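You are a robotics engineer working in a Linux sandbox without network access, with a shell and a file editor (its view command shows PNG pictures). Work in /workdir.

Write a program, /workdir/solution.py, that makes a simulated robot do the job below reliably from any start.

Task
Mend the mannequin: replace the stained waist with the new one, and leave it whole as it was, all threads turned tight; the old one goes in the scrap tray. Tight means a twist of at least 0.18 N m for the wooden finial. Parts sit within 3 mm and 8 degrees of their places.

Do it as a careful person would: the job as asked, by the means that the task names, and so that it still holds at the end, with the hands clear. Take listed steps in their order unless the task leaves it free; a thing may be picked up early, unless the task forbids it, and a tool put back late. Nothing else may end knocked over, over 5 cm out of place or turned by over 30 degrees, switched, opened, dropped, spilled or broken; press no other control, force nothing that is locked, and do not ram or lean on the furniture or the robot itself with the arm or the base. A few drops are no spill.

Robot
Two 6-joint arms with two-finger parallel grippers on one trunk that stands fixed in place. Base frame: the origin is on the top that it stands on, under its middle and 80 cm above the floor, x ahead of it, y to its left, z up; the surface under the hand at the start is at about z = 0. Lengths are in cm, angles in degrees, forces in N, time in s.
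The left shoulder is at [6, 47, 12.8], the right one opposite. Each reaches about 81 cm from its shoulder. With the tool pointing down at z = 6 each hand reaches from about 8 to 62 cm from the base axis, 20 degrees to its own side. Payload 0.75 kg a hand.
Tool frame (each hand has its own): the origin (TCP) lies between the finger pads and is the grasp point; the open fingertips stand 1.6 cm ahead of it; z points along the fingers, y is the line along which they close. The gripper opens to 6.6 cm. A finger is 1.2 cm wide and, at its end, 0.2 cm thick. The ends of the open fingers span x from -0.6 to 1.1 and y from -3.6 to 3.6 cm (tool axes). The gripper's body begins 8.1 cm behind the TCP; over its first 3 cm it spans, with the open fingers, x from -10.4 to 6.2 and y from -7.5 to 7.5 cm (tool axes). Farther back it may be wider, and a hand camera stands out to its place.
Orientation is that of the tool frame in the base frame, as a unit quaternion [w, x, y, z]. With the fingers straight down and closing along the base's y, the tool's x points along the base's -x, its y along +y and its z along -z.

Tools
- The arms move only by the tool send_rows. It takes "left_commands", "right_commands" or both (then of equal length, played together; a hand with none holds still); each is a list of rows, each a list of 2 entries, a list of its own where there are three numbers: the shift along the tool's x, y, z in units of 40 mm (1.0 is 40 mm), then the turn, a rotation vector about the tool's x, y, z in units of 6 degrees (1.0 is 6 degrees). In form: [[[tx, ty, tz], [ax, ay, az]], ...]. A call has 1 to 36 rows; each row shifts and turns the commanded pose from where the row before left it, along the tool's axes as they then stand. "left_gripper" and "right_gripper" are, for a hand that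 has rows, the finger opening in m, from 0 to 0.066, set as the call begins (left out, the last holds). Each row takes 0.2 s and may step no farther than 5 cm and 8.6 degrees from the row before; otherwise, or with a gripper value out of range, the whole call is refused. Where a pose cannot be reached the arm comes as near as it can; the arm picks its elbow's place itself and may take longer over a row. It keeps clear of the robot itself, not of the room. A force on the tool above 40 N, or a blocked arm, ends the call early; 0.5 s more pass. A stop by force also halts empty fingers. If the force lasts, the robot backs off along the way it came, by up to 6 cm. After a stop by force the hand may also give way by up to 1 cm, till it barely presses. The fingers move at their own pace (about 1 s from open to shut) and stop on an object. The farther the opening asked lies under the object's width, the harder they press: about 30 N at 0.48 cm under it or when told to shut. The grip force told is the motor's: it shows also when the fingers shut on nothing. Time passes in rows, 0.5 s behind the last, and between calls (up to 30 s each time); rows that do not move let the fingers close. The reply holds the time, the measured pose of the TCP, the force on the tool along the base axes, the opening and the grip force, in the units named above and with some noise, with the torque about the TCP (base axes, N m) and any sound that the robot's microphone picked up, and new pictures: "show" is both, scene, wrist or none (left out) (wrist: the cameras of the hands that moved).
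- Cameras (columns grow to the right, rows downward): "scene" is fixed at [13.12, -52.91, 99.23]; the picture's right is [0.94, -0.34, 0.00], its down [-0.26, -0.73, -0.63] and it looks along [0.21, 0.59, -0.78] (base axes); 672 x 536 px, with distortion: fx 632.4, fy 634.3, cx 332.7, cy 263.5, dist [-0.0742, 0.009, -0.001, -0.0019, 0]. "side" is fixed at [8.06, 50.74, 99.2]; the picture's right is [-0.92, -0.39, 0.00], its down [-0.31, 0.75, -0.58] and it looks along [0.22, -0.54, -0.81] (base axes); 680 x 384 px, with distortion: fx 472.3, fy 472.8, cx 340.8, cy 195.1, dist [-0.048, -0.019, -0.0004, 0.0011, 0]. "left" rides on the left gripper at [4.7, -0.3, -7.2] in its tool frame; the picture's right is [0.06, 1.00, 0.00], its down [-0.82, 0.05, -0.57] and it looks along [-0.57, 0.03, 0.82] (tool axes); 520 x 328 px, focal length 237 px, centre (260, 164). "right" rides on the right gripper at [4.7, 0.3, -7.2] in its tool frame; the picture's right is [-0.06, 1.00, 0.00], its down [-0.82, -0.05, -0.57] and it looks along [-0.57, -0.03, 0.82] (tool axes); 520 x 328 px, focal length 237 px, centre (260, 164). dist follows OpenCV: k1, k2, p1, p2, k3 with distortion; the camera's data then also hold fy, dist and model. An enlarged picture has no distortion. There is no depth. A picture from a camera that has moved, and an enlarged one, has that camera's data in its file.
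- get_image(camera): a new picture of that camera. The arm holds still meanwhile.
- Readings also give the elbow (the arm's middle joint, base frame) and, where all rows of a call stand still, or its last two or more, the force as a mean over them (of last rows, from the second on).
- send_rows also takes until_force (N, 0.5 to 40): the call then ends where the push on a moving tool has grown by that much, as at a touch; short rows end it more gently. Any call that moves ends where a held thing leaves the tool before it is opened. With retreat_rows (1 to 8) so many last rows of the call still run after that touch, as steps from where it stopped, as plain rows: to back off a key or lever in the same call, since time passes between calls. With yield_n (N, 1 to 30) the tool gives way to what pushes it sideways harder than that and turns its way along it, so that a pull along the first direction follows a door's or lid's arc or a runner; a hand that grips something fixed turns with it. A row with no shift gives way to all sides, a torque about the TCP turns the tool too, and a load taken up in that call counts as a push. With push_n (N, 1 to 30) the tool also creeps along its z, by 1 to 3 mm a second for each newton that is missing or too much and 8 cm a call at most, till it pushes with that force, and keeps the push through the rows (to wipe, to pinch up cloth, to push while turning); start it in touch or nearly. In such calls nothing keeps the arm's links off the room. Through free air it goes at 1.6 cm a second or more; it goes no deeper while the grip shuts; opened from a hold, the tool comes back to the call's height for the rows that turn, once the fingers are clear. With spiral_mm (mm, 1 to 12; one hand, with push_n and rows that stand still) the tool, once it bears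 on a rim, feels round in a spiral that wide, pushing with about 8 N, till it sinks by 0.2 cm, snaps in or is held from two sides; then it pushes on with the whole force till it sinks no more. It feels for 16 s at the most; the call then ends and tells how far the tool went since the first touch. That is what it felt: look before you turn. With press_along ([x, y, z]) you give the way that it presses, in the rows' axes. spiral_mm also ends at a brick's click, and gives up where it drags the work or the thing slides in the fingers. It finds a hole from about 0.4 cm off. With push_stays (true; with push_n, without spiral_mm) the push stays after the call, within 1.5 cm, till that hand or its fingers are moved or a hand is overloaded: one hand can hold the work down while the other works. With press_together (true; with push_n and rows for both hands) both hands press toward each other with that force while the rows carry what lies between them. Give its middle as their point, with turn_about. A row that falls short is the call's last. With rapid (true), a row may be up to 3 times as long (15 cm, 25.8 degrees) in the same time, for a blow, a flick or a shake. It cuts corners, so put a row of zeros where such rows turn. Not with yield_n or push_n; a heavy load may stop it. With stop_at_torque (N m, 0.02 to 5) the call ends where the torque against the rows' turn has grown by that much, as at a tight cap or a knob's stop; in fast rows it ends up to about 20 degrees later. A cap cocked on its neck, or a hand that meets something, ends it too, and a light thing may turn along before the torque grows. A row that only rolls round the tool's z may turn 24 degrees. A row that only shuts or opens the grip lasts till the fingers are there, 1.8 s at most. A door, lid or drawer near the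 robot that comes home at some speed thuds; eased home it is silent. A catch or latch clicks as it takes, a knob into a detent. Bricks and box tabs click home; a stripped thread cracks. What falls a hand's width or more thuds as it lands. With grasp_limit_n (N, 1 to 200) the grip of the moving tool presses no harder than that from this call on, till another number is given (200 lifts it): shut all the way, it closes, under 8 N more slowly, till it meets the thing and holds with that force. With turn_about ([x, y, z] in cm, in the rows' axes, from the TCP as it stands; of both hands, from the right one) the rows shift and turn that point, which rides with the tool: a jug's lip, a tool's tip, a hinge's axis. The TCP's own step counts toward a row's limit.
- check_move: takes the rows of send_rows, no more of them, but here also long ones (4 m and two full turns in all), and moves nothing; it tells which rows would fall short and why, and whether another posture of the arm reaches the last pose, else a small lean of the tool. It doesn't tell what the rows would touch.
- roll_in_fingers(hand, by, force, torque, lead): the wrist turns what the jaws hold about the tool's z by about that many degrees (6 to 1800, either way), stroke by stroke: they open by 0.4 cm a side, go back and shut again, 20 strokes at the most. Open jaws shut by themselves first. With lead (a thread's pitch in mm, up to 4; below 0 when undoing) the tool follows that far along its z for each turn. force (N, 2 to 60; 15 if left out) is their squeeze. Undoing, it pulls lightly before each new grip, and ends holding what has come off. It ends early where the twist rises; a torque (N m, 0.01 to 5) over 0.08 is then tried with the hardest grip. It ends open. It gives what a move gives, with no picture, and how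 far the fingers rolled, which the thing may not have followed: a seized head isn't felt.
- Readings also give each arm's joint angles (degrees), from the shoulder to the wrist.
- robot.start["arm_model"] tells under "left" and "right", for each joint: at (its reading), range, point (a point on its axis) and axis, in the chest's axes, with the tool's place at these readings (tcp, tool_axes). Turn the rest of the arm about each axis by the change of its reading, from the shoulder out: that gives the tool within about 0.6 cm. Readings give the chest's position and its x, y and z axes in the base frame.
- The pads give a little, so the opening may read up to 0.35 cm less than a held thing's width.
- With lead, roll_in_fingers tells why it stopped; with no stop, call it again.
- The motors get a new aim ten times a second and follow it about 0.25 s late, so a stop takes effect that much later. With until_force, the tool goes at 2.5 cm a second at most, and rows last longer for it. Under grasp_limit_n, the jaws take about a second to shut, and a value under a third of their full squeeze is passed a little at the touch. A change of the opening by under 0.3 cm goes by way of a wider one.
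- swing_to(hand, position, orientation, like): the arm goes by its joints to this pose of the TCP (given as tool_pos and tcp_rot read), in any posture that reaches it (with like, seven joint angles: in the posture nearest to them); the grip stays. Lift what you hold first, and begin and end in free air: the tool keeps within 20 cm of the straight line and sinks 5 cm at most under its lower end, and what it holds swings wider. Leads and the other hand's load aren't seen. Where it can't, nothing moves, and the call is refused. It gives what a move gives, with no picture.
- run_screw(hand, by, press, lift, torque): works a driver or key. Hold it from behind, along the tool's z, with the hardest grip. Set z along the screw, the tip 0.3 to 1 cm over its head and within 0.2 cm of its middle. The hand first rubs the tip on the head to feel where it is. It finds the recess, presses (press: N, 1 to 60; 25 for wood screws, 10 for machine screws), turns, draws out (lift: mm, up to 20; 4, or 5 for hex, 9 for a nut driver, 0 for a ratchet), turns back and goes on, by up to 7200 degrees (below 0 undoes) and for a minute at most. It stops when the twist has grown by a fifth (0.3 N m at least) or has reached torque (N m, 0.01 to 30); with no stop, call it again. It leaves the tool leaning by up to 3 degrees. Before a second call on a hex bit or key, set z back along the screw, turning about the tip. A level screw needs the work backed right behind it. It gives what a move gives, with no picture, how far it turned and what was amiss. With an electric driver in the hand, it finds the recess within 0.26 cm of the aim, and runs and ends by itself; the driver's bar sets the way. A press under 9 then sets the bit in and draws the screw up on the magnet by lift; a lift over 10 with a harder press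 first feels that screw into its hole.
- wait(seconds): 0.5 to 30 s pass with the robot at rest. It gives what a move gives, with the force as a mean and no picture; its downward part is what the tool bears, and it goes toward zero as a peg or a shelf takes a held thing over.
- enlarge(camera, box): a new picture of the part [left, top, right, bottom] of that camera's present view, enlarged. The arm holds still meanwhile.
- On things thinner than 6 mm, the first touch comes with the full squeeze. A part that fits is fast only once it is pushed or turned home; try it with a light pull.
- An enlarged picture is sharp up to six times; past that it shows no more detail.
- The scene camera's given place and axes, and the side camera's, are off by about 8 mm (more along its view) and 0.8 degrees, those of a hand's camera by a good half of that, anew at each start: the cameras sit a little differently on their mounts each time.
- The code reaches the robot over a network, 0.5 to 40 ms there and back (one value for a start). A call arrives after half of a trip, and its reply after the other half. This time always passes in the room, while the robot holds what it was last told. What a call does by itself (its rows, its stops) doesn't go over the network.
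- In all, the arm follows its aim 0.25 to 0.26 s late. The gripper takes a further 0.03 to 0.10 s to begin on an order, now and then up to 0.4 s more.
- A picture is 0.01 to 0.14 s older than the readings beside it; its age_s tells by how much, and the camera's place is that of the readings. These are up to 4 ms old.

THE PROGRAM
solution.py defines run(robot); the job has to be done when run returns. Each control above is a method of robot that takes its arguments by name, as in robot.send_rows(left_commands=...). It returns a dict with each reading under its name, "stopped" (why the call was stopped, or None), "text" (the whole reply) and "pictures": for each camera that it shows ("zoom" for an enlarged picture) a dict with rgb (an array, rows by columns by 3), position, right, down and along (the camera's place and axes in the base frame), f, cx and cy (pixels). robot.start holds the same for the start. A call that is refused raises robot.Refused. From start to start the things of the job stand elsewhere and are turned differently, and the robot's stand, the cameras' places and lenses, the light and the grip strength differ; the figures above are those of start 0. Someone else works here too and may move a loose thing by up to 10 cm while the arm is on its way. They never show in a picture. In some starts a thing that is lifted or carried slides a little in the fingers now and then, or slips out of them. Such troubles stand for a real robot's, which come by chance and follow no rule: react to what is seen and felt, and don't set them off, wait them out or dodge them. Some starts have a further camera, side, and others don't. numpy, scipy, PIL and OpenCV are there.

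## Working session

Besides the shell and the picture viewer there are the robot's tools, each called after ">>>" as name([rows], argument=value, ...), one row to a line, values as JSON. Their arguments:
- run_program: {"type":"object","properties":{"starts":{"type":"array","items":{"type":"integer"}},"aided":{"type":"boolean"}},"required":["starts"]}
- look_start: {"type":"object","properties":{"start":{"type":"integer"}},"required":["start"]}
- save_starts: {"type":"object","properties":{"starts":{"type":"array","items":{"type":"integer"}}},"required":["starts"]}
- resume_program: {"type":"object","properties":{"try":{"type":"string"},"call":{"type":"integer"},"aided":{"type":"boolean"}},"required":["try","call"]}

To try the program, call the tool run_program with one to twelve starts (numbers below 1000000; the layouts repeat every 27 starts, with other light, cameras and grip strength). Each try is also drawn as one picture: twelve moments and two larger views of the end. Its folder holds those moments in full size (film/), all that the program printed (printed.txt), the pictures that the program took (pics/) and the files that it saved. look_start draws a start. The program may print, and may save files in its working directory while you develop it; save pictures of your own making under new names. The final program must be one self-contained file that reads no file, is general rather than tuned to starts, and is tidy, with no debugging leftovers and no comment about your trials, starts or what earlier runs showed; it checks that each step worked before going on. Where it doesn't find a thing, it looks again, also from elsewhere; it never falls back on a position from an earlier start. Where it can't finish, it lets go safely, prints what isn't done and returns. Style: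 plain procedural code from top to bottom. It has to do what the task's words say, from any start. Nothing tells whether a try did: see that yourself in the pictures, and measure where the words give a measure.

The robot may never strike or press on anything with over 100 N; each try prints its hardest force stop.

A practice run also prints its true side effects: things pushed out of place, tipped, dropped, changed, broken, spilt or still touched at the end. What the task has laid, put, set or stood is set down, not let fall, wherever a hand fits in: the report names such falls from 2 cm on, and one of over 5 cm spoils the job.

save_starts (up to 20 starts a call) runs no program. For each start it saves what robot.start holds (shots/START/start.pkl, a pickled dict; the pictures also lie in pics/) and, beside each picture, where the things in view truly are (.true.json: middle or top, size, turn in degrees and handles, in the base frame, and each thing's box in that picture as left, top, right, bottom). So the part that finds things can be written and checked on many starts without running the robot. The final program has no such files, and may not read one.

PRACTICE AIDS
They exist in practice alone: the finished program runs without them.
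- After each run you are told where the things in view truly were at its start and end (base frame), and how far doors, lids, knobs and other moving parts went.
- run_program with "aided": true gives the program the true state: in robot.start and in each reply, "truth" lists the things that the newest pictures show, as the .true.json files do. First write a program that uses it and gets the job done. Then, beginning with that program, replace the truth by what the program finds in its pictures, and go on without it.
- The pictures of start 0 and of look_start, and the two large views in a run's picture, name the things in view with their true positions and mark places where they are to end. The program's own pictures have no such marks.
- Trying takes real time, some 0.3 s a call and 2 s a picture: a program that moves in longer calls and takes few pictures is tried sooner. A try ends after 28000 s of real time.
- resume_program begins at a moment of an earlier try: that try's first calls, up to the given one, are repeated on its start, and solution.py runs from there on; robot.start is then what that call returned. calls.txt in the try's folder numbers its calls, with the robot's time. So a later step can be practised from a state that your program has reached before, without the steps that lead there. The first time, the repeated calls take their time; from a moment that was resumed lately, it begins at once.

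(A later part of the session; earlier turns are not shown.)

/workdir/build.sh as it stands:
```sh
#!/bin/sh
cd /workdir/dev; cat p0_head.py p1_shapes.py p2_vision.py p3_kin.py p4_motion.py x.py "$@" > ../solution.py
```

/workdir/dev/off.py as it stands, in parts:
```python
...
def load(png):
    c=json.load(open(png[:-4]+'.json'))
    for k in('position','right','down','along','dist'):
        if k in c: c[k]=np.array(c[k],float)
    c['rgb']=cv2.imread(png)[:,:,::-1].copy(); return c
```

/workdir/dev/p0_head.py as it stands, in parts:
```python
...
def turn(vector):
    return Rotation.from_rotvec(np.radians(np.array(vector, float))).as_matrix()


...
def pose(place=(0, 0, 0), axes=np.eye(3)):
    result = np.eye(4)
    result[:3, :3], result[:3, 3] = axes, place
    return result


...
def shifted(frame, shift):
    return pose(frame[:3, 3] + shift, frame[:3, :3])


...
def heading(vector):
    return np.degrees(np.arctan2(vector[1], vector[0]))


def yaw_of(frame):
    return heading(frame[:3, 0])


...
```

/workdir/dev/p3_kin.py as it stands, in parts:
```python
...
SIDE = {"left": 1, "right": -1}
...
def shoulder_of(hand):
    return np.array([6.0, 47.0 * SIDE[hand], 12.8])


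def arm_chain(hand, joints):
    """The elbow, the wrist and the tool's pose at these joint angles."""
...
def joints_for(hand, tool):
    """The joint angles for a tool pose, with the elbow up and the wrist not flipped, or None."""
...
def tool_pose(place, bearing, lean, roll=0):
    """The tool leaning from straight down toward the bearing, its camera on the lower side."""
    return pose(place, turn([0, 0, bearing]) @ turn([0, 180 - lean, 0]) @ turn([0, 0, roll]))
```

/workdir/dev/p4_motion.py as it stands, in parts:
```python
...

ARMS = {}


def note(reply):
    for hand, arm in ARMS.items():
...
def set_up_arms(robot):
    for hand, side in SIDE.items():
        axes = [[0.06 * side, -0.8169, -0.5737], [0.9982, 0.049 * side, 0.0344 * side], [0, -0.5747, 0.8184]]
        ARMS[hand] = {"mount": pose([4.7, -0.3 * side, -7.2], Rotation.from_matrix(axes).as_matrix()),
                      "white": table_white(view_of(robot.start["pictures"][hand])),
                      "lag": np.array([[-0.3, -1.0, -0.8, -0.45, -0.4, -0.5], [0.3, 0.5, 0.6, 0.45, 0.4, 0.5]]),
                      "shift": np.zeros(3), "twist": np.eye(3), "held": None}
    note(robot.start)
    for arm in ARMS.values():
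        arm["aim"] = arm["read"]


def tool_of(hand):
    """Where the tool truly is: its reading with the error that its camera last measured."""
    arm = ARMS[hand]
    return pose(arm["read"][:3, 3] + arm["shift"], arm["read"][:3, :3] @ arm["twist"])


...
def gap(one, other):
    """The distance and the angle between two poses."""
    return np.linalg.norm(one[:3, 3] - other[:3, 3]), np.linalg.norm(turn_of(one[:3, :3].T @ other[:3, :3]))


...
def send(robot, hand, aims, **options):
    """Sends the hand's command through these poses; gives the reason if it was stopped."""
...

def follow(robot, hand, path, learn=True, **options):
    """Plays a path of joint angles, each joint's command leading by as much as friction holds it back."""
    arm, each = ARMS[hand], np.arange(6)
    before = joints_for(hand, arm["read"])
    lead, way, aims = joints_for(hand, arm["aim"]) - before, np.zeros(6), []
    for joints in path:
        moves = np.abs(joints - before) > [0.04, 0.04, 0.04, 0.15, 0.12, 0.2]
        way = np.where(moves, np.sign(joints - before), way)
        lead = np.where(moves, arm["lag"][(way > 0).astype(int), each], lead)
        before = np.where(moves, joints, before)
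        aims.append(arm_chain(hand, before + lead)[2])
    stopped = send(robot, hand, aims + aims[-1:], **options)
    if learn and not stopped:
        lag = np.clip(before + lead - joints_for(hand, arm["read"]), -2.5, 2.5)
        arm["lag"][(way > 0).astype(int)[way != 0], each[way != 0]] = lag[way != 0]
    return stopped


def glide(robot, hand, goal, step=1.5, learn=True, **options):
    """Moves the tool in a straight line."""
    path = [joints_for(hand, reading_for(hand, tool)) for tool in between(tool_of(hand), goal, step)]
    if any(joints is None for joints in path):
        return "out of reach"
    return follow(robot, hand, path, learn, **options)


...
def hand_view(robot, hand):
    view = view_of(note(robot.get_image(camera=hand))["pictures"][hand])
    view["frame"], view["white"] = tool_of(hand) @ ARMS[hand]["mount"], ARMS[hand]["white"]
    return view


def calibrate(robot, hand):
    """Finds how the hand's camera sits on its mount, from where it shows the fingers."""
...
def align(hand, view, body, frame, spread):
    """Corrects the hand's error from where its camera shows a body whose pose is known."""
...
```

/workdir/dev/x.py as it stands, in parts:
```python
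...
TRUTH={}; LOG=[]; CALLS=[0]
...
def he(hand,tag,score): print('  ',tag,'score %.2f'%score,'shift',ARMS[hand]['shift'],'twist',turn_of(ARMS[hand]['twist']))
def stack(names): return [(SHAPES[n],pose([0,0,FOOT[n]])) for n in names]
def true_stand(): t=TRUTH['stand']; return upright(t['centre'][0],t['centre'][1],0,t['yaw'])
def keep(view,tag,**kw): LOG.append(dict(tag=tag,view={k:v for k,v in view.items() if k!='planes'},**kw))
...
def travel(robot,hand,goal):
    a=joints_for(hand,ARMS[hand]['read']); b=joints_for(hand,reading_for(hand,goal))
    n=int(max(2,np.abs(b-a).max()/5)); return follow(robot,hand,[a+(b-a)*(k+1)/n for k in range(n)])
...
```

```bash
cd /workdir; python3 - <<'E'
import sys,pickle
exec(open('dev/p0_head.py').read());exec(open('dev/p3_kin.py').read());exec(open('dev/xlib.py').read())
np.set_printoptions(precision=2, suppress=True, linewidth=200,floatmode='fixed',sign=' ')
L=pickle.load(open('runs/008_start0/log.pkl','rb'))
h='left'
R=[x for x in L[1:] if 't' in x[1]]
for tag,r,pc,cmd in R[:5]+R[-38:-30]+R[-21:]:
    C=pose(*cmd[h]); qc=joints_for(h,C); q=np.delete(r[h+'_joint angles'],2)*[-1,1,1,-1,1,-1]
    print('%-6s %.1f'%(tag,r['t']),C[:3,3],np.array(r[h+'_tool_pos'])-C[:3,3],q.tolist(),(qc-q).round(1).tolist(),r[h+'_contact_force'])
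print(R[-1][1]['text'])
E
```

```text
go     4.0 [ 36.00  27.00  22.00] [-0.16  0.39  0.06] [-33.6, -0.1, 91.6, 0.4, 89.0, 41.2] [-0.1, 0.3, -0.3, -0.4, -0.5, 0.1] [-6.1, 3.5, -2.7]
grip   5.5 [ 36.00  27.00  22.00] [-0.12  0.35  0.08] [-33.6, -0.1, 91.5, 0.4, 89.0, 41.2] [-0.1, 0.3, -0.2, -0.4, -0.5, 0.1] [-4.7, 2.1, -0.9]
grip   7.3 [ 36.00  27.00  22.00] [-0.11  0.27  0.08] [-33.7, 0.0, 91.4, 0.6, 89.0, 41.1] [0.0, 0.2, -0.1, -0.6, -0.5, 0.2] [-5.3, 3.7, -2.9]
grip   9.1 [ 36.00  27.00  22.00] [-0.10  0.23  0.10] [-33.7, 0.0, 91.4, 0.5, 89.0, 41.1] [0.0, 0.2, -0.1, -0.5, -0.5, 0.2] [-3.3, 1.8, -0.9]
grip   10.9 [ 36.00  27.00  22.00] [-0.10  0.18  0.08] [-33.7, 0.1, 91.4, 0.4, 88.9, 41.1] [0.0, 0.1, -0.1, -0.4, -0.4, 0.2] [-2.0, -0.1, 0.6]
small  34.4 [ 36.00  27.00  22.00] [ 0.10 -0.20 -0.22] [-34.1, 1.0, 90.7, 0.4, 88.9, 40.7] [0.4, -0.8, 0.6, -0.4, -0.4, 0.6] [4.4, -3.3, 3.6]
small  35.1 [ 36.00  27.00  22.20] [ 0.15 -0.07 -0.42] [-33.9, 1.0, 90.8, 0.4, 89.0, 40.9] [0.2, -0.8, 0.1, -0.4, -0.1, 0.4] [2.1, -0.4, -2.0]
small  35.9 [ 36.00  27.00  22.40] [ 0.10 -0.03 -0.54] [-33.9, 1.0, 90.6, 0.4, 89.4, 40.9] [0.2, -0.8, -0.1, -0.4, -0.1, 0.4] [-1.4, 0.2, -3.2]
small  36.6 [ 36.00  27.00  22.60] [ 0.06  0.00 -0.57] [-33.9, 1.0, 90.3, 0.4, 89.8, 41.0] [0.2, -0.8, -0.1, -0.4, -0.1, 0.3] [-1.4, 1.4, -3.0]
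small  37.3 [ 36.00  27.00  22.80] [ 0.05  0.02 -0.58] [-33.9, 1.0, 89.9, 0.4, 90.2, 41.0] [0.2, -0.8, -0.1, -0.4, -0.2, 0.3] [-1.6, 0.9, -3.7]
small  38.1 [ 36.00  27.00  22.60] [ 0.05  0.02 -0.37] [-33.9, 1.0, 89.9, 0.4, 90.2, 41.0] [0.2, -0.8, 0.3, -0.4, -0.5, 0.3] [2.2, -1.0, 0.5]
small  38.8 [ 36.00  27.00  22.40] [ 0.08  0.00 -0.17] [-33.9, 1.0, 89.9, 0.4, 90.1, 41.0] [0.2, -0.8, 0.6, -0.4, -0.8, 0.3] [3.1, -1.2, 1.0]
small  39.5 [ 36.00  27.00  22.20] [ 0.09  0.00 -0.14] [-33.9, 1.0, 90.3, 0.4, 89.7, 41.0] [0.2, -0.8, 0.6, -0.4, -0.8, 0.3] [4.6, -3.2, 2.5]
big1.5 47.5 [ 36.00  27.00  16.00] [ 0.03  0.05  0.18] [-33.9, 1.6, 100.8, 0.5, 77.7, 41.0] [0.2, 0.0, 0.3, -0.5, -0.4, 0.3] [0.7, -0.1, 3.3]
still  48.8 [ 36.00  27.00  16.00] [ 0.02  0.05  0.13] [-33.9, 1.6, 100.9, 0.5, 77.6, 41.0] [0.2, 0.0, 0.2, -0.5, -0.3, 0.3] [-0.4, -0.3, 2.5]
big1.5 50.1 [ 36.00  27.00  22.00] [ 0.12 -0.01 -0.99] [-33.9, 1.5, 91.6, 0.5, 88.5, 41.0] [0.2, -1.3, -0.3, -0.5, 0.0, 0.3] [1.0, -0.2, -3.8]
still  51.4 [ 36.00  27.00  22.00] [ 0.12 -0.03 -0.88] [-33.9, 1.5, 91.5, 0.5, 88.6, 41.0] [0.2, -1.3, -0.2, -0.5, -0.1, 0.3] [1.3, -0.7, -3.9]
big0.6 54.0 [ 36.00  27.00  16.00] [ 0.06  0.05  0.34] [-33.8, 1.6, 100.6, 0.5, 77.9, 41.0] [0.1, 0.0, 0.5, -0.5, -0.6, 0.3] [0.9, -0.2, 3.0]
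still  55.3 [ 36.00  27.00  16.00] [ 0.05  0.06  0.30] [-33.8, 1.6, 100.6, 0.5, 77.9, 41.0] [0.1, 0.0, 0.5, -0.5, -0.6, 0.3] [0.5, -0.6, 3.7]
big0.6 57.8 [ 36.00  27.00  22.00] [ 0.18  0.01 -0.77] [-33.7, 1.5, 91.2, 0.5, 88.7, 41.0] [0.0, -1.3, 0.1, -0.5, -0.2, 0.3] [1.3, -0.6, -4.8]
still  59.2 [ 36.00  27.00  22.00] [ 0.17  0.02 -0.73] [-33.8, 1.5, 91.2, 0.5, 88.8, 41.0] [0.1, -1.3, 0.1, -0.5, -0.3, 0.3] [0.6, -1.3, -3.9]
big3   60.1 [ 36.00  27.00  16.00] [ 0.15  0.05  0.38] [-33.7, 1.7, 100.4, 0.5, 78.0, 41.0] [0.0, -0.1, 0.7, -0.5, -0.7, 0.3] [-0.1, -0.3, 2.5]
still  61.4 [ 36.00  27.00  16.00] [ 0.17  0.07  0.29] [-33.7, 1.7, 100.5, 0.5, 77.9, 41.0] [0.0, -0.1, 0.6, -0.5, -0.6, 0.3] [-0.4, -0.7, 4.0]
big3   62.4 [ 36.00  27.00  22.00] [ 0.10  0.05 -0.91] [-33.8, 1.4, 91.5, 0.5, 88.6, 41.0] [0.1, -1.2, -0.2, -0.5, -0.1, 0.3] [1.3, -0.4, -3.6]
still  63.7 [ 36.00  27.00  22.00] [ 0.14  0.05 -0.72] [-33.8, 1.4, 91.3, 0.5, 88.8, 41.0] [0.1, -1.2, -0.0, -0.5, -0.3, 0.3] [1.1, 0.7, -4.9]
big1.5 64.8 [ 40.00  27.00  22.00] [-0.08  0.01  0.01] [-30.8, 6.9, 82.9, 0.5, 90.7, 44.0] [0.3, -0.1, 0.1, -0.5, -0.5, 0.5] [-6.9, 3.8, -3.8]
still  66.2 [ 40.00  27.00  22.00] [-0.03  0.00  0.05] [-30.7, 7.0, 82.7, 0.5, 90.7, 44.1] [0.2, -0.2, 0.3, -0.5, -0.5, 0.4] [-6.8, 4.4, -3.7]
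big1.5 67.3 [ 36.00  27.00  22.00] [ 0.12  0.03 -0.51] [-33.8, 1.2, 91.0, 0.5, 89.0, 41.2] [0.1, -1.0, 0.3, -0.5, -0.5, 0.1] [8.1, -5.5, 2.2]
still  68.6 [ 36.00  27.00  22.00] [ 0.09  0.05 -0.53] [-33.8, 1.2, 91.1, 0.5, 89.0, 41.2] [0.1, -1.0, 0.2, -0.5, -0.5, 0.1] [7.0, -4.5, 2.4]
big1.5 69.7 [ 36.00  23.00  22.00] [-0.09  0.21 -0.03] [-38.8, 4.7, 85.8, 0.5, 90.0, 36.2] [0.1, 0.1, -0.2, -0.5, -0.4, 0.1] [-6.5, 4.7, -3.7]
still  71.1 [ 36.00  23.00  22.00] [-0.07  0.19 -0.01] [-38.8, 4.8, 85.7, 0.5, 90.1, 36.2] [0.1, -0.0, -0.1, -0.5, -0.5, 0.1] [-5.9, 4.4, -3.4]
big1.5 72.2 [ 36.00  27.00  22.00] [ 0.13 -0.04 -0.50] [-33.9, 1.3, 91.0, 0.5, 89.0, 40.9] [0.2, -1.1, 0.3, -0.5, -0.5, 0.4] [6.8, -4.9, 2.6]
still  73.5 [ 36.00  27.00  22.00] [ 0.11 -0.02 -0.53] [-33.9, 1.3, 91.1, 0.5, 88.9, 40.9] [0.2, -1.1, 0.2, -0.5, -0.4, 0.4] [6.7, -4.7, 3.3]
wait   77.1 [ 36.00  27.00  22.00] [ 0.09  0.00 -0.53] [-33.9, 1.2, 91.2, 0.5, 88.9, 40.9] [0.2, -1.0, 0.1, -0.5, -0.4, 0.4] [5.4, -3.4, 1.6]
t: 77.1
left_tool_pos: [36.09, 27.0, 21.47]
left_tcp_rot: [-0.011, 0.607, 0.795, 0.003]
left_contact_force: [5.4, -3.4, 1.6]
left_mean force: [6.51, -4.79, 2.2]
left_ft_torque: [0.08, 0.22, 0.04]
left_grip_width: 0.99
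left_gripper_force: 0.0
left_joint angles: [33.9, 1.2, 0.0, 91.2, -0.5, 88.9, -40.9]
left_elbow: [11.52, 43.3, 42.71]
right_tool_pos: [32.86, -22.29, 21.75]
right_tcp_rot: [0.337, -0.602, 0.655, 0.309]
right_contact_force: [-2.9, -2.0, -0.6]
right_mean force: [-4.26, -2.33, -1.06]
right_ft_torque: [-0.05, 0.06, 0.21]
right_grip_width: 0.99
right_gripper_force: 0.1
right_joint angles: [18.5, -13.9, 0.0, 123.3, 59.3, 60.1, -93.5]
right_elbow: [4.61, -47.48, 43.39]
chest position: [-0.0, -0.01, 12.8]
chest axes: [[1.0, 0.0, 0.0], [0.0, 1.0, 0.0], [0.0, 0.0, 1.0]]
```

```bash
cd /workdir; python3 - <<'E'
import re
s=open('dev/p4_motion.py').read()
a=s.index('def follow'); b=s.index('def glide')
s=s[:a]+'''def follow(robot, hand, path, learn=True, **options):
    """Plays a path of joint angles, each joint's command leading by as much as friction holds it back."""
    arm = ARMS[hand]
    start = before = joints_for(hand, arm["read"])
    lead, way, aims = joints_for(hand, arm["aim"]) - before, np.zeros(6), []
    last_step = path[-1] - ([start] + path)[-2]
    for joints in path[:-1] + [path[-1] - share * last_step for share in (0.4, 0.15, 0.04, 0)]:
        moves = (np.abs(joints - before) > JOINT_PLAY) | ((joints - before) * way > 0)
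        way = np.where(moves, np.sign(joints - before), way)
        lead = np.where(moves, arm["sag"] + way * arm["friction"], lead)
        before = np.where(moves, joints, before)
        aims.append(arm_chain(hand, before + lead)[2])
    stopped = send(robot, hand, aims, **options)
    if learn and not stopped:
        short = np.clip(before - joints_for(hand, arm["read"]), -1.5, 1.5) * np.abs(way)
        share = np.where(np.abs(before - start).max() > 3, 0, 0.5)
        arm["sag"] = np.clip(arm["sag"] + (1 - share) * short, -3, 3)
        arm["friction"] = np.clip(arm["friction"] + share * way * short, 0.3 * JOINT_FRICTION, 2.5 * JOINT_FRICTION)
    return stopped


'''+s[b:]
s=s.replace('''"lag": np.array([[-0.3, -1.0, -0.8, -0.45, -0.4, -0.5], [0.3, 0.5, 0.6, 0.45, 0.4, 0.5]]),''','''"sag": np.array([0, -0.5, 0, 0, 0, 0]), "friction": JOINT_FRICTION,''')
s=s.replace('ARMS = {}\n','''ARMS = {}
JOINT_FRICTION = np.array([0.15, 0.6, 0.3, 0.1, 0.2, 0.2])
JOINT_PLAY = np.array([0.04, 0.04, 0.04, 0.15, 0.12, 0.2])
''')
open('dev/p4_motion.py','w').write(s)
E
cat >> dev/x.py <<'E'
JLOG=[]
_follow=follow
def follow(robot,hand,path,learn=True,**kw):
    a=ARMS[hand]; q0=joints_for(hand,a['read']); r=_follow(robot,hand,path,learn,**kw)
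    JLOG.append(dict(hand=hand,q0=q0,goal=path[-1],n=len(path),c=joints_for(hand,a['aim']),q=joints_for(hand,a['read']),sag=a['sag'],fr=a['friction'],t=TRUTH['t'],F=a['force'])); return r
def save(): pickle.dump({'log':LOG,'arms':ARMS,'j':JLOG},open('log.pkl','wb'))
E
cat > dev/e5.py <<'E'
def run(robot):
    set_up_arms(robot); M=true_stand(); names=["base","hip","stained","bust","shoulder","neck","finial"]
    for h in ('right','left'):
        arm=ARMS[h]; sd=SIDE[h]; rest=tool_pose([24,38*sd,32],-25*sd,0)
        travel(robot,h,rest); print(h,'cal',calibrate(robot,h),arm['mount'][:3,3])
        rad=heading(M[:3,3]-shoulder_of(h))
        def look(tag,sp=(1,3)):
            arm['shift'],arm['twist']=np.zeros(3),np.eye(3)
            v=hand_view(robot,h); s=align(h,v,stack(names),M,sp); print(tag,joints_for(h,arm['read']).round(0),end=''); he(h,'',s); keep(v,tag,M=M,read=arm['read'],true=tool_of(h),hand=h,score=s)
            arm['shift'],arm['twist']=np.zeros(3),np.eye(3)
        def test(T):
            out=[]
            for d in ([0,0,0],[0,0,.3],[.3,0,.3],[.3,.3,.3],[0,0,0],[0,0,3],[0,0,0]):
                G=shifted(T,d); e=[]
                for k in range(3):
                    glide(robot,h,G,1); e.append('%.2f'%gap(tool_of(h),G)[0])
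                    if gap(tool_of(h),G)[0]<.05: break
                out.append('/'.join(e))
            print('  conv',*out,'sag',arm['sag'],'fr',arm['friction'])
        if h=='right':
            T=tool_pose(M[:3,3]+[0,0,31.5],rad,0); travel(robot,h,T); test(T)
            for r in (0,45,90,135,90,0,-45,-90,-135,0):
                G=tool_pose(M[:3,3]+[0,0,31.5],rad,0,r); glide(robot,h,G); print('   err',tool_of(h)[:3,3]-G[:3,3],end=' '); look('roll%d'%r)
        b=yaw_of(M)+(180 if h=='right' else 0); back=-turn([0,0,b])[:,0]
        travel(robot,h,tool_pose(M[:3,3]+[0,0,33]+12*back,b,45))
        for z,lean,dist in ((30,45,6),(22,45,9),(16,58,10),(28,58,7)):
            T=tool_pose(M[:3,3]+[0,0,z]+dist*back,b,lean)
            if joints_for(h,T)[4]<10: print('singular',joints_for(h,T)); continue
            glide(robot,h,T,2)
            if z in(22,): test(T)
            look('lean%d z%d'%(lean,z))
        travel(robot,h,rest)
    save()
E
./build.sh e5.py; python3 -c "import solution"
```

```text
(no output)
```

>>> run_program(starts=[1,9,22], aided=true)

```text
start 1: the program ran to its end; ended at 166 s after 106 calls; force stops 0; side effects: none; picture: runs/010_start1/film.png
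truly, at the start (base frame, cm): mannequin stand middle [20.9, -5.8, 13.0], turned -63.0 degrees; hip section middle [20.9, -5.8, 7.8], turned -63.0 degrees; waist middle [39.3, -7.9, 2.0], turned -3.0 degrees; bust section middle [20.7, -5.9, 17.3], turned -63.0 degrees; shoulder section middle [20.9, -5.8, 21.2], turned -63.0 degrees; neck section middle [20.9, -5.8, 23.7], turned -63.0 degrees; wooden finial middle [20.9, -5.8, 26.5], turned -63.0 degrees; stained waist middle [20.9, -5.8, 12.8], turned -63.0 degrees; scrap tray top [36.0, 18.0, 0.4], turned -90.0 degrees; yellow tailor chalk middle [37.6, -56.2, 0.4], turned -70.0 degrees; green tape measure middle [25.6, -61.0, 0.2], its own corners [[21.7, -54.7, 0.0], [27.1, -51.8, 0.0], [25.3, -52.3, 0.0], [19.9, -55.3, 0.0]], 97% lying open; curved ruler middle [47.7, 42.6, 0.1], turned -97.0 degrees; pattern weight middle [38.0, -68.0, 2.0], turned -90.0 degrees; spare part board middle [36.0, -25.0, 0.7], turned -90.0 degrees; scrap tray middle [36.0, 18.0, 1.5], turned -90.0 degrees; pattern weight middle [40.0, -76.5, 2.0], turned -90.0 degrees
truly, at the end (base frame, cm): mannequin stand middle [20.9, -5.8, 13.0], turned -63.0 degrees; hip section middle [20.9, -5.8, 7.8], turned -63.0 degrees; waist middle [39.3, -7.9, 2.0], turned -3.0 degrees; bust section middle [20.7, -5.9, 17.3], turned -63.0 degrees; shoulder section middle [20.9, -5.8, 21.2], turned -63.0 degrees; neck section middle [20.9, -5.8, 23.7], turned -63.0 degrees; wooden finial middle [20.9, -5.8, 26.5], turned -63.0 degrees; stained waist middle [20.9, -5.8, 12.8], turned -63.0 degrees; scrap tray top [36.0, 18.0, 0.4], turned -90.0 degrees; spare part board middle [36.0, -25.0, 0.7], turned -90.0 degrees; curved ruler middle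 [47.7, 42.6, 0.1], turned -97.0 degrees; yellow tailor chalk middle [37.6, -56.2, 0.4], turned -70.0 degrees; scrap tray middle [36.0, 18.0, 1.5], turned -90.0 degrees; green tape measure middle [25.6, -61.0, 0.2], its own corners [[21.7, -54.7, 0.0], [27.1, -51.8, 0.0], [25.3, -52.3, 0.0], [19.9, -55.3, 0.0]], 97% lying open
2 -1.52 -1.08]
   err [-0.03 -0.15  0.3 ] roll45 [ 70.  22.  41.  -0. 116.  45.]    score 0.57 shift [-0.8   0.27  0.21] twist [-1.92 -0.08 -0.98]
   err [ 0.19 -0.09 -0.03] roll90 [ 70.  22.  42.   0. 116.  90.]    score 0.56 shift [-0.73  0.42  0.1 ] twist [-1.03  1.17 -0.92]
   err [-0.11  0.08 -0.13] roll135 [ 70.  22.  42.  -0. 116. 135.]    score 0.63 shift [-0.65  0.51  0.1 ] twist [ 0.26  1.33 -1.08]
   err [ 0.1  -0.27 -0.3 ] roll90 [ 70.  22.  42.   0. 116.  90.]    score 0.56 shift [-0.77  0.44  0.11] twist [-1.04  1.17 -0.81]
   err [-0.05  0.19  0.36] roll0 [ 70.  22.  41.  -0. 116.  -0.]    score 0.51 shift [-0.68  0.15  0.25] twist [-1.71 -1.58 -1.05]
   err [-0.03 -0.28  0.  ] roll-45 [ 70.  22.  42.   0. 116. -45.]    score 0.58 shift [-0.48  0.19  0.14] twist [-0.66 -2.36 -0.83]
   err [-0.23  0.29  0.08] roll-90 [ 70.  22.  42.   0. 116. -90.]    score 0.55 shift [-0.38  0.35  0.14] twist [ 0.89 -2.18 -0.89]
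   err [ 0.34 -0.16 -0.23] roll-135 [  70.   23.   41.   -0.  117. -135.]    score 0.63 shift [-0.43  0.43  0.1 ] twist [ 1.63 -0.81 -1.01]
   err [-0.08  0.29 -0.1 ] roll0 [ 70.  23.  41.   0. 116.  -1.]    score 0.50 shift [-0.68  0.11  0.22] twist [-1.67 -1.53 -1.13]
lean45 z30 [ 44.  -5.  93.  43.  79. -77.]    score 0.69 shift [-0.09  0.05  0.44] twist [ 1.6  -2.46 -0.04]
  conv 0.12/0.18/0.23 0.24/0.19/0.13 0.16/0.07/0.01 0.15/0.17/0.12 0.17/0.07/0.16 0.11/0.18/0.16 0.20/0.15/0.17 sag [ 0.46  0.03 -0.56 -0.44  0.12  0.95] fr [0.13 0.42 0.21 0.23 0.08 0.12]
lean45 z22 [ 39.  -4. 108.  47.  72. -91.]    score 0.68 shift [0.12 0.05 0.44] twist [ 2.11 -1.84  0.72]
lean58 z16 [  33.    2.  120.   64.   70. -116.]    score 0.63 shift [ 0.55 -0.2   0.38] twist [ 2.9  -1.04  0.57]
lean58 z28 [ 37.  -6. 105.  59.  76. -93.]    score 0.69 shift [0.18 0.05 0.48] twist [ 2.3  -1.94 -0.11]
left cal 0.9347211939214713 [ 4.53 -0.84 -7.19]
lean45 z30 [-81.  -1.  89.  16.  50. -23.]    score 0.70 shift [-1.48  0.03  0.39] twist [ 3.13 -1.91 -6.52]
  conv 0.21/0.23/0.13 0.23/0.11/0.15 0.03 0.15/0.07/0.13 0.39/0.09/0.15 0.16/0.45/0.11 0.19/0.12/0.13 sag [ 0.17 -0.78 -0.3  -1.68 -0.16  0.63] fr [0.08 0.52 0.31 0.03 0.19 0.5 ]
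lean45 z22 [-82.  -5. 108.  23.  35. -32.]    score 0.67 shift [-1.18 -0.16  0.37] twist [ 2.53 -0.71 -7.82]
lean58 z16 [-84.  -4. 127.  86.  18. -99.]    score 0.66 shift [-1.08  0.35 -0.39] twist [ 0.83  1.6  -8.43]
lean58 z28 [-83.  -7. 107.  36.  29. -43.]    score 0.73 shift [-1.26  0.11  0.2 ] twist [ 1.85 -0.8  -7.39]

start 9: the program ran to its end; ended at 162 s after 104 calls; force stops 0; side effects: none; picture: runs/010_start9/film.png
truly, at the start (base frame, cm): mannequin stand middle [22.2, -4.6, 13.0], turned -95.0 degrees; hip section middle [22.2, -4.6, 7.8], turned -95.0 degrees; waist middle [37.1, -12.0, 2.0], turned -84.0 degrees; bust section middle [22.0, -4.6, 17.3], turned -95.0 degrees; shoulder section middle [22.2, -4.6, 21.2], turned -95.0 degrees; neck section middle [22.2, -4.6, 23.7], turned -95.0 degrees; wooden finial middle [22.2, -4.6, 26.5], turned -95.0 degrees; stained waist middle [22.2, -4.6, 12.8], turned -95.0 degrees; scrap tray top [34.9, 17.4, 0.4], turned -90.0 degrees; yellow tailor chalk middle [37.6, -56.2, 0.4], turned -70.0 degrees; green tape measure middle [25.6, -61.0, 0.2], its own corners [[21.7, -54.7, 0.0], [27.1, -51.8, 0.0], [25.3, -52.3, 0.0], [19.9, -55.3, 0.0]], 97% lying open; curved ruler middle [47.7, 42.6, 0.1], turned -97.0 degrees; pattern weight middle [38.0, -68.0, 2.0], turned -90.0 degrees; spare part board middle [35.5, -24.8, 0.7], turned -83.0 degrees; scrap tray middle [34.9, 17.4, 1.5], turned -90.0 degrees; pattern weight middle [40.0, -76.5, 2.0], turned -90.0 degrees
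truly, at the end (base frame, cm): mannequin stand middle [22.2, -4.6, 13.0], turned -95.0 degrees; hip section middle [22.2, -4.6, 7.8], turned -95.0 degrees; waist middle [37.1, -12.0, 2.0], turned -84.0 degrees; bust section middle [22.0, -4.6, 17.3], turned -95.0 degrees; shoulder section middle [22.2, -4.6, 21.2], turned -95.0 degrees; neck section middle [22.2, -4.6, 23.7], turned -95.0 degrees; wooden finial middle [22.2, -4.6, 26.5], turned -95.0 degrees; stained waist middle [22.2, -4.6, 12.8], turned -95.0 degrees; scrap tray top [34.9, 17.4, 0.4], turned -90.0 degrees; spare part board middle [35.5, -24.8, 0.7], turned -83.0 degrees; curved ruler middle [47.7, 42.6, 0.1], turned -97.0 degrees; scrap tray middle [34.9, 17.4, 1.5], turned -90.0 degrees; yellow tailor chalk middle [37.6, -56.2, 0.4], turned -70.0 degrees; green tape measure middle [25.6, -61.0, 0.2], its own corners [[21.7, -54.7, 0.0], [27.1, -51.8, 0.0], [25.3, -52.3, 0.0], [19.9, -55.3, 0.0]], 97% lying open
65]
   err [ 0.    0.09 -0.06] roll45 [ 69.  28.  32.   0. 120.  45.]    score 0.53 shift [-0.06 -0.58  0.61] twist [-1.47  1.48 -0.78]
   err [ 0.04  0.26 -0.14] roll90 [ 69.  28.  32.   0. 120.  90.]    score 0.59 shift [-0.04 -0.43  0.58] twist [ 0.55  2.1  -0.63]
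   err [-0.13 -0.26  0.71] roll135 [ 69.  28.  30.   0. 121. 135.]    score 0.65 shift [ 0.05 -0.36  0.51] twist [ 2.21  0.91 -0.98]
   err [-0.01 -0.06  0.17] roll90 [ 69.  28.  31.   0. 120.  90.]    score 0.59 shift [-0.05 -0.47  0.61] twist [ 0.49  1.94 -0.73]
   err [ 0.13  0.17 -0.99] roll0 [ 69.  29.  33.  -0. 119.  -0.]    score 0.60 shift [ 0.04 -0.68  0.54] twist [-2.56 -0.33 -0.61]
   err [-0.05  0.07  0.49] roll-45 [ 69.  27.  32.  -0. 119. -45.]    score 0.60 shift [ 0.15 -0.67  0.47] twist [-2.05 -2.23 -0.82]
   err [ 0.07  0.18 -0.08] roll-90 [ 69.  29.  31.   0. 120. -90.]    score 0.62 shift [ 0.24 -0.58  0.47] twist [-0.28 -3.21 -0.91]
   err [-0.12 -0.24 -0.09] roll-135 [  69.   28.   33.    0.  120. -135.]    score 0.62 shift [ 0.25 -0.45  0.51] twist [ 1.65 -2.81 -0.83]
   err [ 0.17  0.36 -0.16] roll0 [ 69.  29.  30.   0. 121.  -0.]    score 0.57 shift [ 0.04 -0.67  0.5 ] twist [-2.52 -0.28 -0.65]
lean45 z30 [ 57. -17. 106.  25.  53. -36.]    score 0.69 shift [ 0.01 -0.67  0.27] twist [-1.41 -3.11  1.9 ]
  conv 0.38/0.13/0.13 0.25/0.18/0.15 0.12/0.05 0.12/0.07/0.14 0.12/0.09/0.04 0.09/0.11/0.21 0.11/0.08/0.09 sag [-0.27 -0.32 -0.67  0.73  0.31 -0.17] fr [0.17 0.4  0.49 0.25 0.06 0.31]
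lean45 z22 [ 54. -21. 124.  34.  41. -50.]    score 0.70 shift [ 0.08 -0.32  0.42] twist [-0.53 -1.59  2.32]
lean58 z16 [  48.  -19.  142.   83.   30. -104.]    score 0.65 shift [ 0.52 -0.35  0.6 ] twist [ 0.83 -2.02  2.28]
lean58 z28 [ 53. -23. 121.  46.  39. -58.]    score 0.74 shift [ 0.19 -0.48  0.39] twist [-0.26 -2.57  1.79]
left cal 0.9065833590736098 [ 4.81 -0.44 -7.07]
lean45 z30 [-60.   1.  86. -29.  57.  42.]    score 0.68 shift [ 0.13  0.57 -0.24] twist [ 0.72  0.81 -0.79]
  conv 0.21/0.16/0.05 0.11/0.26/0.16 0.15/0.08/0.09 0.09/0.06/0.08 0.22/0.18/0.19 0.23/0.28/0.22 0.39/0.13/0.20 sag [ 0.17 -0.56 -0.07 -0.84  0.14  0.21] fr [0.11 0.54 0.31 0.06 0.26 0.06]
lean45 z22 [-58.  -3. 106. -38.  45.  57.]    score 0.73 shift [-0.04  0.28 -0.19] twist [ 1.42  0.91 -0.47]
lean58 z16 [-53.  -0. 123. -79.  35. 102.]    score 0.71 shift [-0.39 -0.06  0.04] twist [ 2.53  0.17 -0.47]
lean58 z28 [-57.  -4. 104. -52.  43.  66.]    score 0.70 shift [-0.13  0.31 -0.23] twist [ 1.83  0.94 -0.58]

start 22: the program crashed; ended at 2 s after 2 calls; force stops 0; side effects: none; picture: runs/010_start22/film.png
truly, at the start (base frame, cm): mannequin stand middle [24.4, -3.6, 13.0], turned -92.0 degrees; hip section middle [24.4, -3.6, 7.8], turned -92.0 degrees; waist middle [39.2, -5.3, 2.0], turned -90.0 degrees; bust section middle [24.1, -3.6, 17.3], turned -92.0 degrees; shoulder section middle [24.4, -3.6, 21.2], turned -92.0 degrees; neck section middle [24.4, -3.6, 23.7], turned -92.0 degrees; wooden finial middle [24.4, -3.6, 26.5], turned -92.0 degrees; stained waist middle [24.4, -3.6, 12.8], turned -92.0 degrees; scrap tray top [36.0, 18.0, 0.4], turned -90.0 degrees; yellow tailor chalk middle [37.6, -56.2, 0.4], turned -70.0 degrees; green tape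 measure middle [25.6, -61.0, 0.2], its own corners [[21.7, -54.7, 0.0], [27.1, -51.8, 0.0], [25.3, -52.3, 0.0], [19.9, -55.3, 0.0]], 97% lying open; curved ruler middle [47.7, 42.6, 0.1], turned -97.0 degrees; pattern weight middle [38.0, -68.0, 2.0], turned -90.0 degrees; spare part board middle [35.8, -24.4, 0.7], turned -81.0 degrees; scrap tray middle [36.0, 18.0, 1.5], turned -90.0 degrees; pattern weight middle [40.0, -76.5, 2.0], turned -90.0 degrees
truly, at the end (base frame, cm): mannequin stand middle [24.4, -3.6, 13.0], turned -92.0 degrees; hip section middle [24.4, -3.6, 7.8], turned -92.0 degrees; waist middle [39.2, -5.3, 2.0], turned -90.0 degrees; bust section middle [24.1, -3.6, 17.3], turned -92.0 degrees; shoulder section middle [24.4, -3.6, 21.2], turned -92.0 degrees; neck section middle [24.4, -3.6, 23.7], turned -92.0 degrees; wooden finial middle [24.4, -3.6, 26.5], turned -92.0 degrees; stained waist middle [24.4, -3.6, 12.8], turned -92.0 degrees; scrap tray top [36.0, 18.0, 0.4], turned -90.0 degrees; curved ruler middle [47.7, 42.6, 0.1], turned -97.0 degrees; spare part board middle [35.8, -24.4, 0.7], turned -81.0 degrees; yellow tailor chalk middle [37.6, -56.2, 0.4], turned -70.0 degrees; green tape measure middle [25.6, -61.0, 0.2], its own corners [[21.7, -54.7, 0.0], [27.1, -51.8, 0.0], [25.3, -52.3, 0.0], [19.9, -55.3, 0.0]], 97% lying open; scrap tray middle [36.0, 18.0, 1.5], turned -90.0 degrees
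right cal 0.9616974735200693 [ 4.89  0.81 -7.34]
Traceback (most recent call last):
  File "solution.py", line 741, in run
    T=tool_pose(M[:3,3]+[0,0,31.5],rad,0); travel(robot,h,T); test(T)
                                           ~~~~~~^^^^^^^^^^^
  File "solution.py", line 711, in travel
    n=int(max(2,np.abs(b-a).max()/5)); return follow(robot,hand,[a+(b-a)*(k+1)/n for k in range(n)])
                       ~^~
TypeError: unsupported operand type(s) for -: 'NoneType' and 'float'
```

```bash
cd /workdir; cat runs/01[0-2]*/printed.txt | cut -c1-220
```

```text
right cal 0.9650938881494682 [ 4.37  0.38 -6.71]
   STOPPED None ['right hand out of reach, approached as far as the arm can: row 5 (row 5: joint 5 at its end (1 is at the shoulder); short by 0.4 cm and 0.0 degrees)']
   STOPPED None ['right hand out of reach, approached as far as the arm can: row 1 (row 1: joint 5 at its end (1 is at the shoulder); short by 0.5 cm and 0.0 degrees)']
  conv 0.30/0.22/0.36 0.07/0.20/0.09 0.12/0.16/0.06 0.22/0.12/0.60 0.12/0.07/0.08 0.31/0.30/0.25 0.17/0.29/0.19 sag [-0.17 -0.02 -0.93  0.39  1.15  0.05] fr [0.14 0.47 0.14 0.25 0.35 0.09]
   err [ 0.14 -0.04 -0.16] roll0 [ 70.  22.  42.  -0. 116.  -0.]    score 0.50 shift [-0.68  0.18  0.23] twist [-1.72 -1.52 -1.08]
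   err [-0.03 -0.15  0.3 ] roll45 [ 70.  22.  41.  -0. 116.  45.]    score 0.57 shift [-0.8   0.27  0.21] twist [-1.92 -0.08 -0.98]
   err [ 0.19 -0.09 -0.03] roll90 [ 70.  22.  42.   0. 116.  90.]    score 0.56 shift [-0.73  0.42  0.1 ] twist [-1.03  1.17 -0.92]
   err [-0.11  0.08 -0.13] roll135 [ 70.  22.  42.  -0. 116. 135.]    score 0.63 shift [-0.65  0.51  0.1 ] twist [ 0.26  1.33 -1.08]
   err [ 0.1  -0.27 -0.3 ] roll90 [ 70.  22.  42.   0. 116.  90.]    score 0.56 shift [-0.77  0.44  0.11] twist [-1.04  1.17 -0.81]
   err [-0.05  0.19  0.36] roll0 [ 70.  22.  41.  -0. 116.  -0.]    score 0.51 shift [-0.68  0.15  0.25] twist [-1.71 -1.58 -1.05]
   err [-0.03 -0.28  0.  ] roll-45 [ 70.  22.  42.   0. 116. -45.]    score 0.58 shift [-0.48  0.19  0.14] twist [-0.66 -2.36 -0.83]
   err [-0.23  0.29  0.08] roll-90 [ 70.  22.  42.   0. 116. -90.]    score 0.55 shift [-0.38  0.35  0.14] twist [ 0.89 -2.18 -0.89]
   err [ 0.34 -0.16 -0.23] roll-135 [  70.   23.   41.   -0.  117. -135.]    score 0.63 shift [-0.43  0.43  0.1 ] twist [ 1.63 -0.81 -1.01]
   err [-0.08  0.29 -0.1 ] roll0 [ 70.  23.  41.   0. 116.  -1.]    score 0.50 shift [-0.68  0.11  0.22] twist [-1.67 -1.53 -1.13]
lean45 z30 [ 44.  -5.  93.  43.  79. -77.]    score 0.69 shift [-0.09  0.05  0.44] twist [ 1.6  -2.46 -0.04]
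  conv 0.12/0.18/0.23 0.24/0.19/0.13 0.16/0.07/0.01 0.15/0.17/0.12 0.17/0.07/0.16 0.11/0.18/0.16 0.20/0.15/0.17 sag [ 0.46  0.03 -0.56 -0.44  0.12  0.95] fr [0.13 0.42 0.21 0.23 0.08 0.12]
lean45 z22 [ 39.  -4. 108.  47.  72. -91.]    score 0.68 shift [0.12 0.05 0.44] twist [ 2.11 -1.84  0.72]
lean58 z16 [  33.    2.  120.   64.   70. -116.]    score 0.63 shift [ 0.55 -0.2   0.38] twist [ 2.9  -1.04  0.57]
lean58 z28 [ 37.  -6. 105.  59.  76. -93.]    score 0.69 shift [0.18 0.05 0.48] twist [ 2.3  -1.94 -0.11]
left cal 0.9347211939214713 [ 4.53 -0.84 -7.19]
lean45 z30 [-81.  -1.  89.  16.  50. -23.]    score 0.70 shift [-1.48  0.03  0.39] twist [ 3.13 -1.91 -6.52]
  conv 0.21/0.23/0.13 0.23/0.11/0.15 0.03 0.15/0.07/0.13 0.39/0.09/0.15 0.16/0.45/0.11 0.19/0.12/0.13 sag [ 0.17 -0.78 -0.3  -1.68 -0.16  0.63] fr [0.08 0.52 0.31 0.03 0.19 0.5 ]
lean45 z22 [-82.  -5. 108.  23.  35. -32.]    score 0.67 shift [-1.18 -0.16  0.37] twist [ 2.53 -0.71 -7.82]
lean58 z16 [-84.  -4. 127.  86.  18. -99.]    score 0.66 shift [-1.08  0.35 -0.39] twist [ 0.83  1.6  -8.43]
lean58 z28 [-83.  -7. 107.  36.  29. -43.]    score 0.73 shift [-1.26  0.11  0.2 ] twist [ 1.85 -0.8  -7.39]
right cal 0.9616974735200693 [ 4.89  0.81 -7.34]
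Traceback (most recent call last):
  File "solution.py", line 741, in run
    T=tool_pose(M[:3,3]+[0,0,31.5],rad,0); travel(robot,h,T); test(T)
                                           ~~~~~~^^^^^^^^^^^
  File "solution.py", line 711, in travel
    n=int(max(2,np.abs(b-a).max()/5)); return follow(robot,hand,[a+(b-a)*(k+1)/n for k in range(n)])
                       ~^~
TypeError: unsupported operand type(s) for -: 'NoneType' and 'float'
right cal 0.9556388893481786 [ 4.42  0.47 -6.85]
  conv 0.45/0.13/0.16 0.27/0.23/0.13 0.13/0.18/0.15 0.11/0.10/0.24 0.50/0.46/0.31 3.20/3.20/3.20 0.50/0.26/0.06 sag [-0.33 -0.93 -0.15  0.83 -0.31  0.11] fr [0.14 0.69 0.24 0.03 0.17 0.19]
   err [ 0.01 -0.02 -0.04] roll0 [ 69.  28.  32.  -0. 120.  -0.]    score 0.58 shift [ 0.04 -0.69  0.52] twist [-2.53 -0.24 -0.65]
   err [ 0.    0.09 -0.06] roll45 [ 69.  28.  32.   0. 120.  45.]    score 0.53 shift [-0.06 -0.58  0.61] twist [-1.47  1.48 -0.78]
   err [ 0.04  0.26 -0.14] roll90 [ 69.  28.  32.   0. 120.  90.]    score 0.59 shift [-0.04 -0.43  0.58] twist [ 0.55  2.1  -0.63]
   err [-0.13 -0.26  0.71] roll135 [ 69.  28.  30.   0. 121. 135.]    score 0.65 shift [ 0.05 -0.36  0.51] twist [ 2.21  0.91 -0.98]
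   err [-0.01 -0.06  0.17] roll90 [ 69.  28.  31.   0. 120.  90.]    score 0.59 shift [-0.05 -0.47  0.61] twist [ 0.49  1.94 -0.73]
   err [ 0.13  0.17 -0.99] roll0 [ 69.  29.  33.  -0. 119.  -0.]    score 0.60 shift [ 0.04 -0.68  0.54] twist [-2.56 -0.33 -0.61]
   err [-0.05  0.07  0.49] roll-45 [ 69.  27.  32.  -0. 119. -45.]    score 0.60 shift [ 0.15 -0.67  0.47] twist [-2.05 -2.23 -0.82]
   err [ 0.07  0.18 -0.08] roll-90 [ 69.  29.  31.   0. 120. -90.]    score 0.62 shift [ 0.24 -0.58  0.47] twist [-0.28 -3.21 -0.91]
   err [-0.12 -0.24 -0.09] roll-135 [  69.   28.   33.    0.  120. -135.]    score 0.62 shift [ 0.25 -0.45  0.51] twist [ 1.65 -2.81 -0.83]
   err [ 0.17  0.36 -0.16] roll0 [ 69.  29.  30.   0. 121.  -0.]    score 0.57 shift [ 0.04 -0.67  0.5 ] twist [-2.52 -0.28 -0.65]
lean45 z30 [ 57. -17. 106.  25.  53. -36.]    score 0.69 shift [ 0.01 -0.67  0.27] twist [-1.41 -3.11  1.9 ]
  conv 0.38/0.13/0.13 0.25/0.18/0.15 0.12/0.05 0.12/0.07/0.14 0.12/0.09/0.04 0.09/0.11/0.21 0.11/0.08/0.09 sag [-0.27 -0.32 -0.67  0.73  0.31 -0.17] fr [0.17 0.4  0.49 0.25 0.06 0.31]
lean45 z22 [ 54. -21. 124.  34.  41. -50.]    score 0.70 shift [ 0.08 -0.32  0.42] twist [-0.53 -1.59  2.32]
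lean58 z16 [  48.  -19.  142.   83.   30. -104.]    score 0.65 shift [ 0.52 -0.35  0.6 ] twist [ 0.83 -2.02  2.28]
lean58 z28 [ 53. -23. 121.  46.  39. -58.]    score 0.74 shift [ 0.19 -0.48  0.39] twist [-0.26 -2.57  1.79]
left cal 0.9065833590736098 [ 4.81 -0.44 -7.07]
lean45 z30 [-60.   1.  86. -29.  57.  42.]    score 0.68 shift [ 0.13  0.57 -0.24] twist [ 0.72  0.81 -0.79]
  conv 0.21/0.16/0.05 0.11/0.26/0.16 0.15/0.08/0.09 0.09/0.06/0.08 0.22/0.18/0.19 0.23/0.28/0.22 0.39/0.13/0.20 sag [ 0.17 -0.56 -0.07 -0.84  0.14  0.21] fr [0.11 0.54 0.31 0.06 0.26 0.06]
lean45 z22 [-58.  -3. 106. -38.  45.  57.]    score 0.73 shift [-0.04  0.28 -0.19] twist [ 1.42  0.91 -0.47]
lean58 z16 [-53.  -0. 123. -79.  35. 102.]    score 0.71 shift [-0.39 -0.06  0.04] twist [ 2.53  0.17 -0.47]
lean58 z28 [-57.  -4. 104. -52.  43.  66.]    score 0.70 shift [-0.13  0.31 -0.23] twist [ 1.83  0.94 -0.58]
```

```bash
cd /workdir; python3 - <<'E'
import pickle,numpy as np
np.set_printoptions(precision=2, suppress=True, linewidth=200,floatmode='fixed',sign=' ')
L=pickle.load(open('runs/010_start9/log.pkl','rb'))['j']
J=[j for j in L if j['hand']=='left']
pc=None
for j in J[2:25]:
    print('%.0f n%d'%(j['t'],j['n']),' | '.join('%5.2f %5.2f %5.2f %5.2f'%(j['goal'][k]-j['q0'][k],0 if pc is None else j['c'][k]-pc[k],j['q'][k]-j['q0'][k],j['c'][k]-j['q'][k]) for k in (0,1,2,3,4)))
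    pc=j['c']
print('want dcmd moved lag')
E
```

```text
120 n4 -6.17  0.00 -6.10  0.29 |  7.88  0.00  8.01 -0.02 | -4.38  0.00 -4.50 -0.51 |  1.58  0.00  1.72 -1.13 | -7.03  0.00 -6.84 -0.29
123 n5  2.82  3.12  2.96  0.45 | -3.28 -4.48 -3.44 -1.06 | 19.25 19.85 19.06  0.27 | -9.02 -9.22 -8.85 -1.49 | -12.06 -12.06 -12.36  0.01
124 n1 -0.14 -0.44 -0.21  0.22 |  0.16  1.36  0.32 -0.02 |  0.18  0.18  0.33  0.12 | -0.17 -0.17 -0.24 -1.42 |  0.30  0.70  0.17  0.54
126 n1  0.07  0.30  0.17  0.35 | -0.16 -1.20 -0.10 -1.11 | -0.15 -0.60  0.02 -0.50 |  0.08 -0.00 -0.36 -1.06 |  0.13  0.13  0.36  0.31
127 n1 -0.10 -0.23 -0.07  0.19 | -0.05 -0.05 -0.00 -1.16 | -0.17 -0.17 -0.29 -0.38 |  0.43  0.20  0.33 -1.19 | -0.23 -0.53 -0.09 -0.12
128 n1 -0.03  0.00  0.06  0.13 | -0.18 -0.18 -0.21 -1.13 | -0.32 -0.32 -0.17 -0.54 |  0.44  0.44  0.03 -0.78 |  0.31  0.75  0.51  0.11
130 n1 -0.09 -0.03 -0.05  0.15 |  0.03 -0.00 -0.01 -1.11 | -0.16 -0.16 -0.38 -0.32 |  0.41  0.34  0.27 -0.71 | -0.19 -0.43 -0.30 -0.02
131 n1 -0.04 -0.00  0.03  0.12 |  0.05  1.15 -0.03  0.06 |  0.23  0.66  0.09  0.26 |  0.14 -0.00  0.63 -1.34 |  0.10  0.00  0.16 -0.19
132 n1  0.36  0.59  0.27  0.44 |  0.38  0.38  0.36  0.08 | -0.21 -0.78  0.04 -0.56 | -0.69 -0.63 -0.51 -1.46 |  0.23  0.53 -0.04  0.38
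134 n1  0.09  0.09  0.18  0.34 |  0.02 -0.00  0.05  0.03 | -0.25 -0.25 -0.11 -0.70 | -0.18 -0.09 -0.56 -1.00 |  0.27  0.27  0.32  0.32
135 n1 -0.10 -0.29 -0.00  0.06 | -0.03  0.00  0.03  0.00 | -0.13 -0.13 -0.08 -0.75 |  0.38  0.50  0.14 -0.63 | -0.06 -0.00  0.13  0.19
136 n1  0.18  0.47  0.06  0.47 | -0.52 -1.65 -0.56 -1.09 |  0.48  1.49  0.41  0.32 |  0.05 -0.00  0.38 -1.01 | -0.08 -0.00  0.10  0.09
138 n1  0.12  0.12  0.15  0.44 |  0.04 -0.00  0.05 -1.13 |  0.06  0.06 -0.09  0.47 | -0.33 -0.32  0.00 -1.33 | -0.18 -0.29  0.11 -0.31
139 n1 -0.02  0.00  0.14  0.31 | -0.01 -0.00 -0.05 -1.09 |  0.15  0.15  0.23  0.39 | -0.34 -0.24 -0.65 -0.92 | -0.29 -0.29 -0.38 -0.23
140 n1 -0.86 -1.11 -0.80 -0.01 |  0.33  1.50  0.45 -0.04 |  0.17  0.17  0.29  0.26 |  0.36  0.55  0.56 -0.93 | -0.76 -0.76 -0.92 -0.08
142 n1 -0.07 -0.07 -0.38  0.31 | -0.12 -1.17 -0.17 -1.04 | -0.13 -1.14 -0.07 -0.81 | -0.19 -0.22 -0.01 -1.13 |  0.15  0.55 -0.05  0.52
143 n1  0.31  0.45  0.31  0.45 |  0.05  1.05  0.20 -0.19 | -0.06 -0.06 -0.48 -0.39 | -0.18 -0.18 -0.38 -0.93 |  0.20  0.20  0.73  0.00
145 n3  0.01  0.00  0.15  0.29 | -1.17 -2.02 -1.00 -1.21 | -4.24 -4.24 -4.01 -0.62 |  3.29  3.34  2.93 -0.52 |  4.07  4.09  4.00  0.09
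146 n1 -0.15 -0.14 -0.02  0.18 | -0.17 -0.17 -0.15 -1.22 | -0.23 -0.23 -0.57 -0.28 |  0.36  0.36  0.90 -1.06 |  0.07  0.00  0.12 -0.02
147 n1 -0.12 -0.12 -0.22  0.27 | -0.01  0.00 -0.20 -1.01 |  0.34  0.65  0.30  0.07 | -0.54 -0.33 -0.57 -0.82 | -0.04 -0.00 -0.21  0.18
149 n4  0.09  0.27  0.27  0.27 |  1.21  1.87  1.09 -0.24 |  4.70  4.70  4.24  0.53 | -3.06 -3.08 -2.85 -1.05 | -4.43 -4.64 -4.19 -0.26
151 n1 -0.17 -0.35 -0.14  0.06 |  0.11  0.11 -0.00 -0.12 |  0.46  0.46  0.86  0.13 | -0.22 -0.22 -0.52 -0.75 | -0.24 -0.24 -0.53  0.04
152 n1 -0.04  0.00 -0.13  0.19 |  0.12  0.12  0.02 -0.02 | -0.41 -0.47  0.04 -0.38 |  0.30  0.21  0.25 -0.79 |  0.30  0.27 -0.09  0.40
want dcmd moved lag
```

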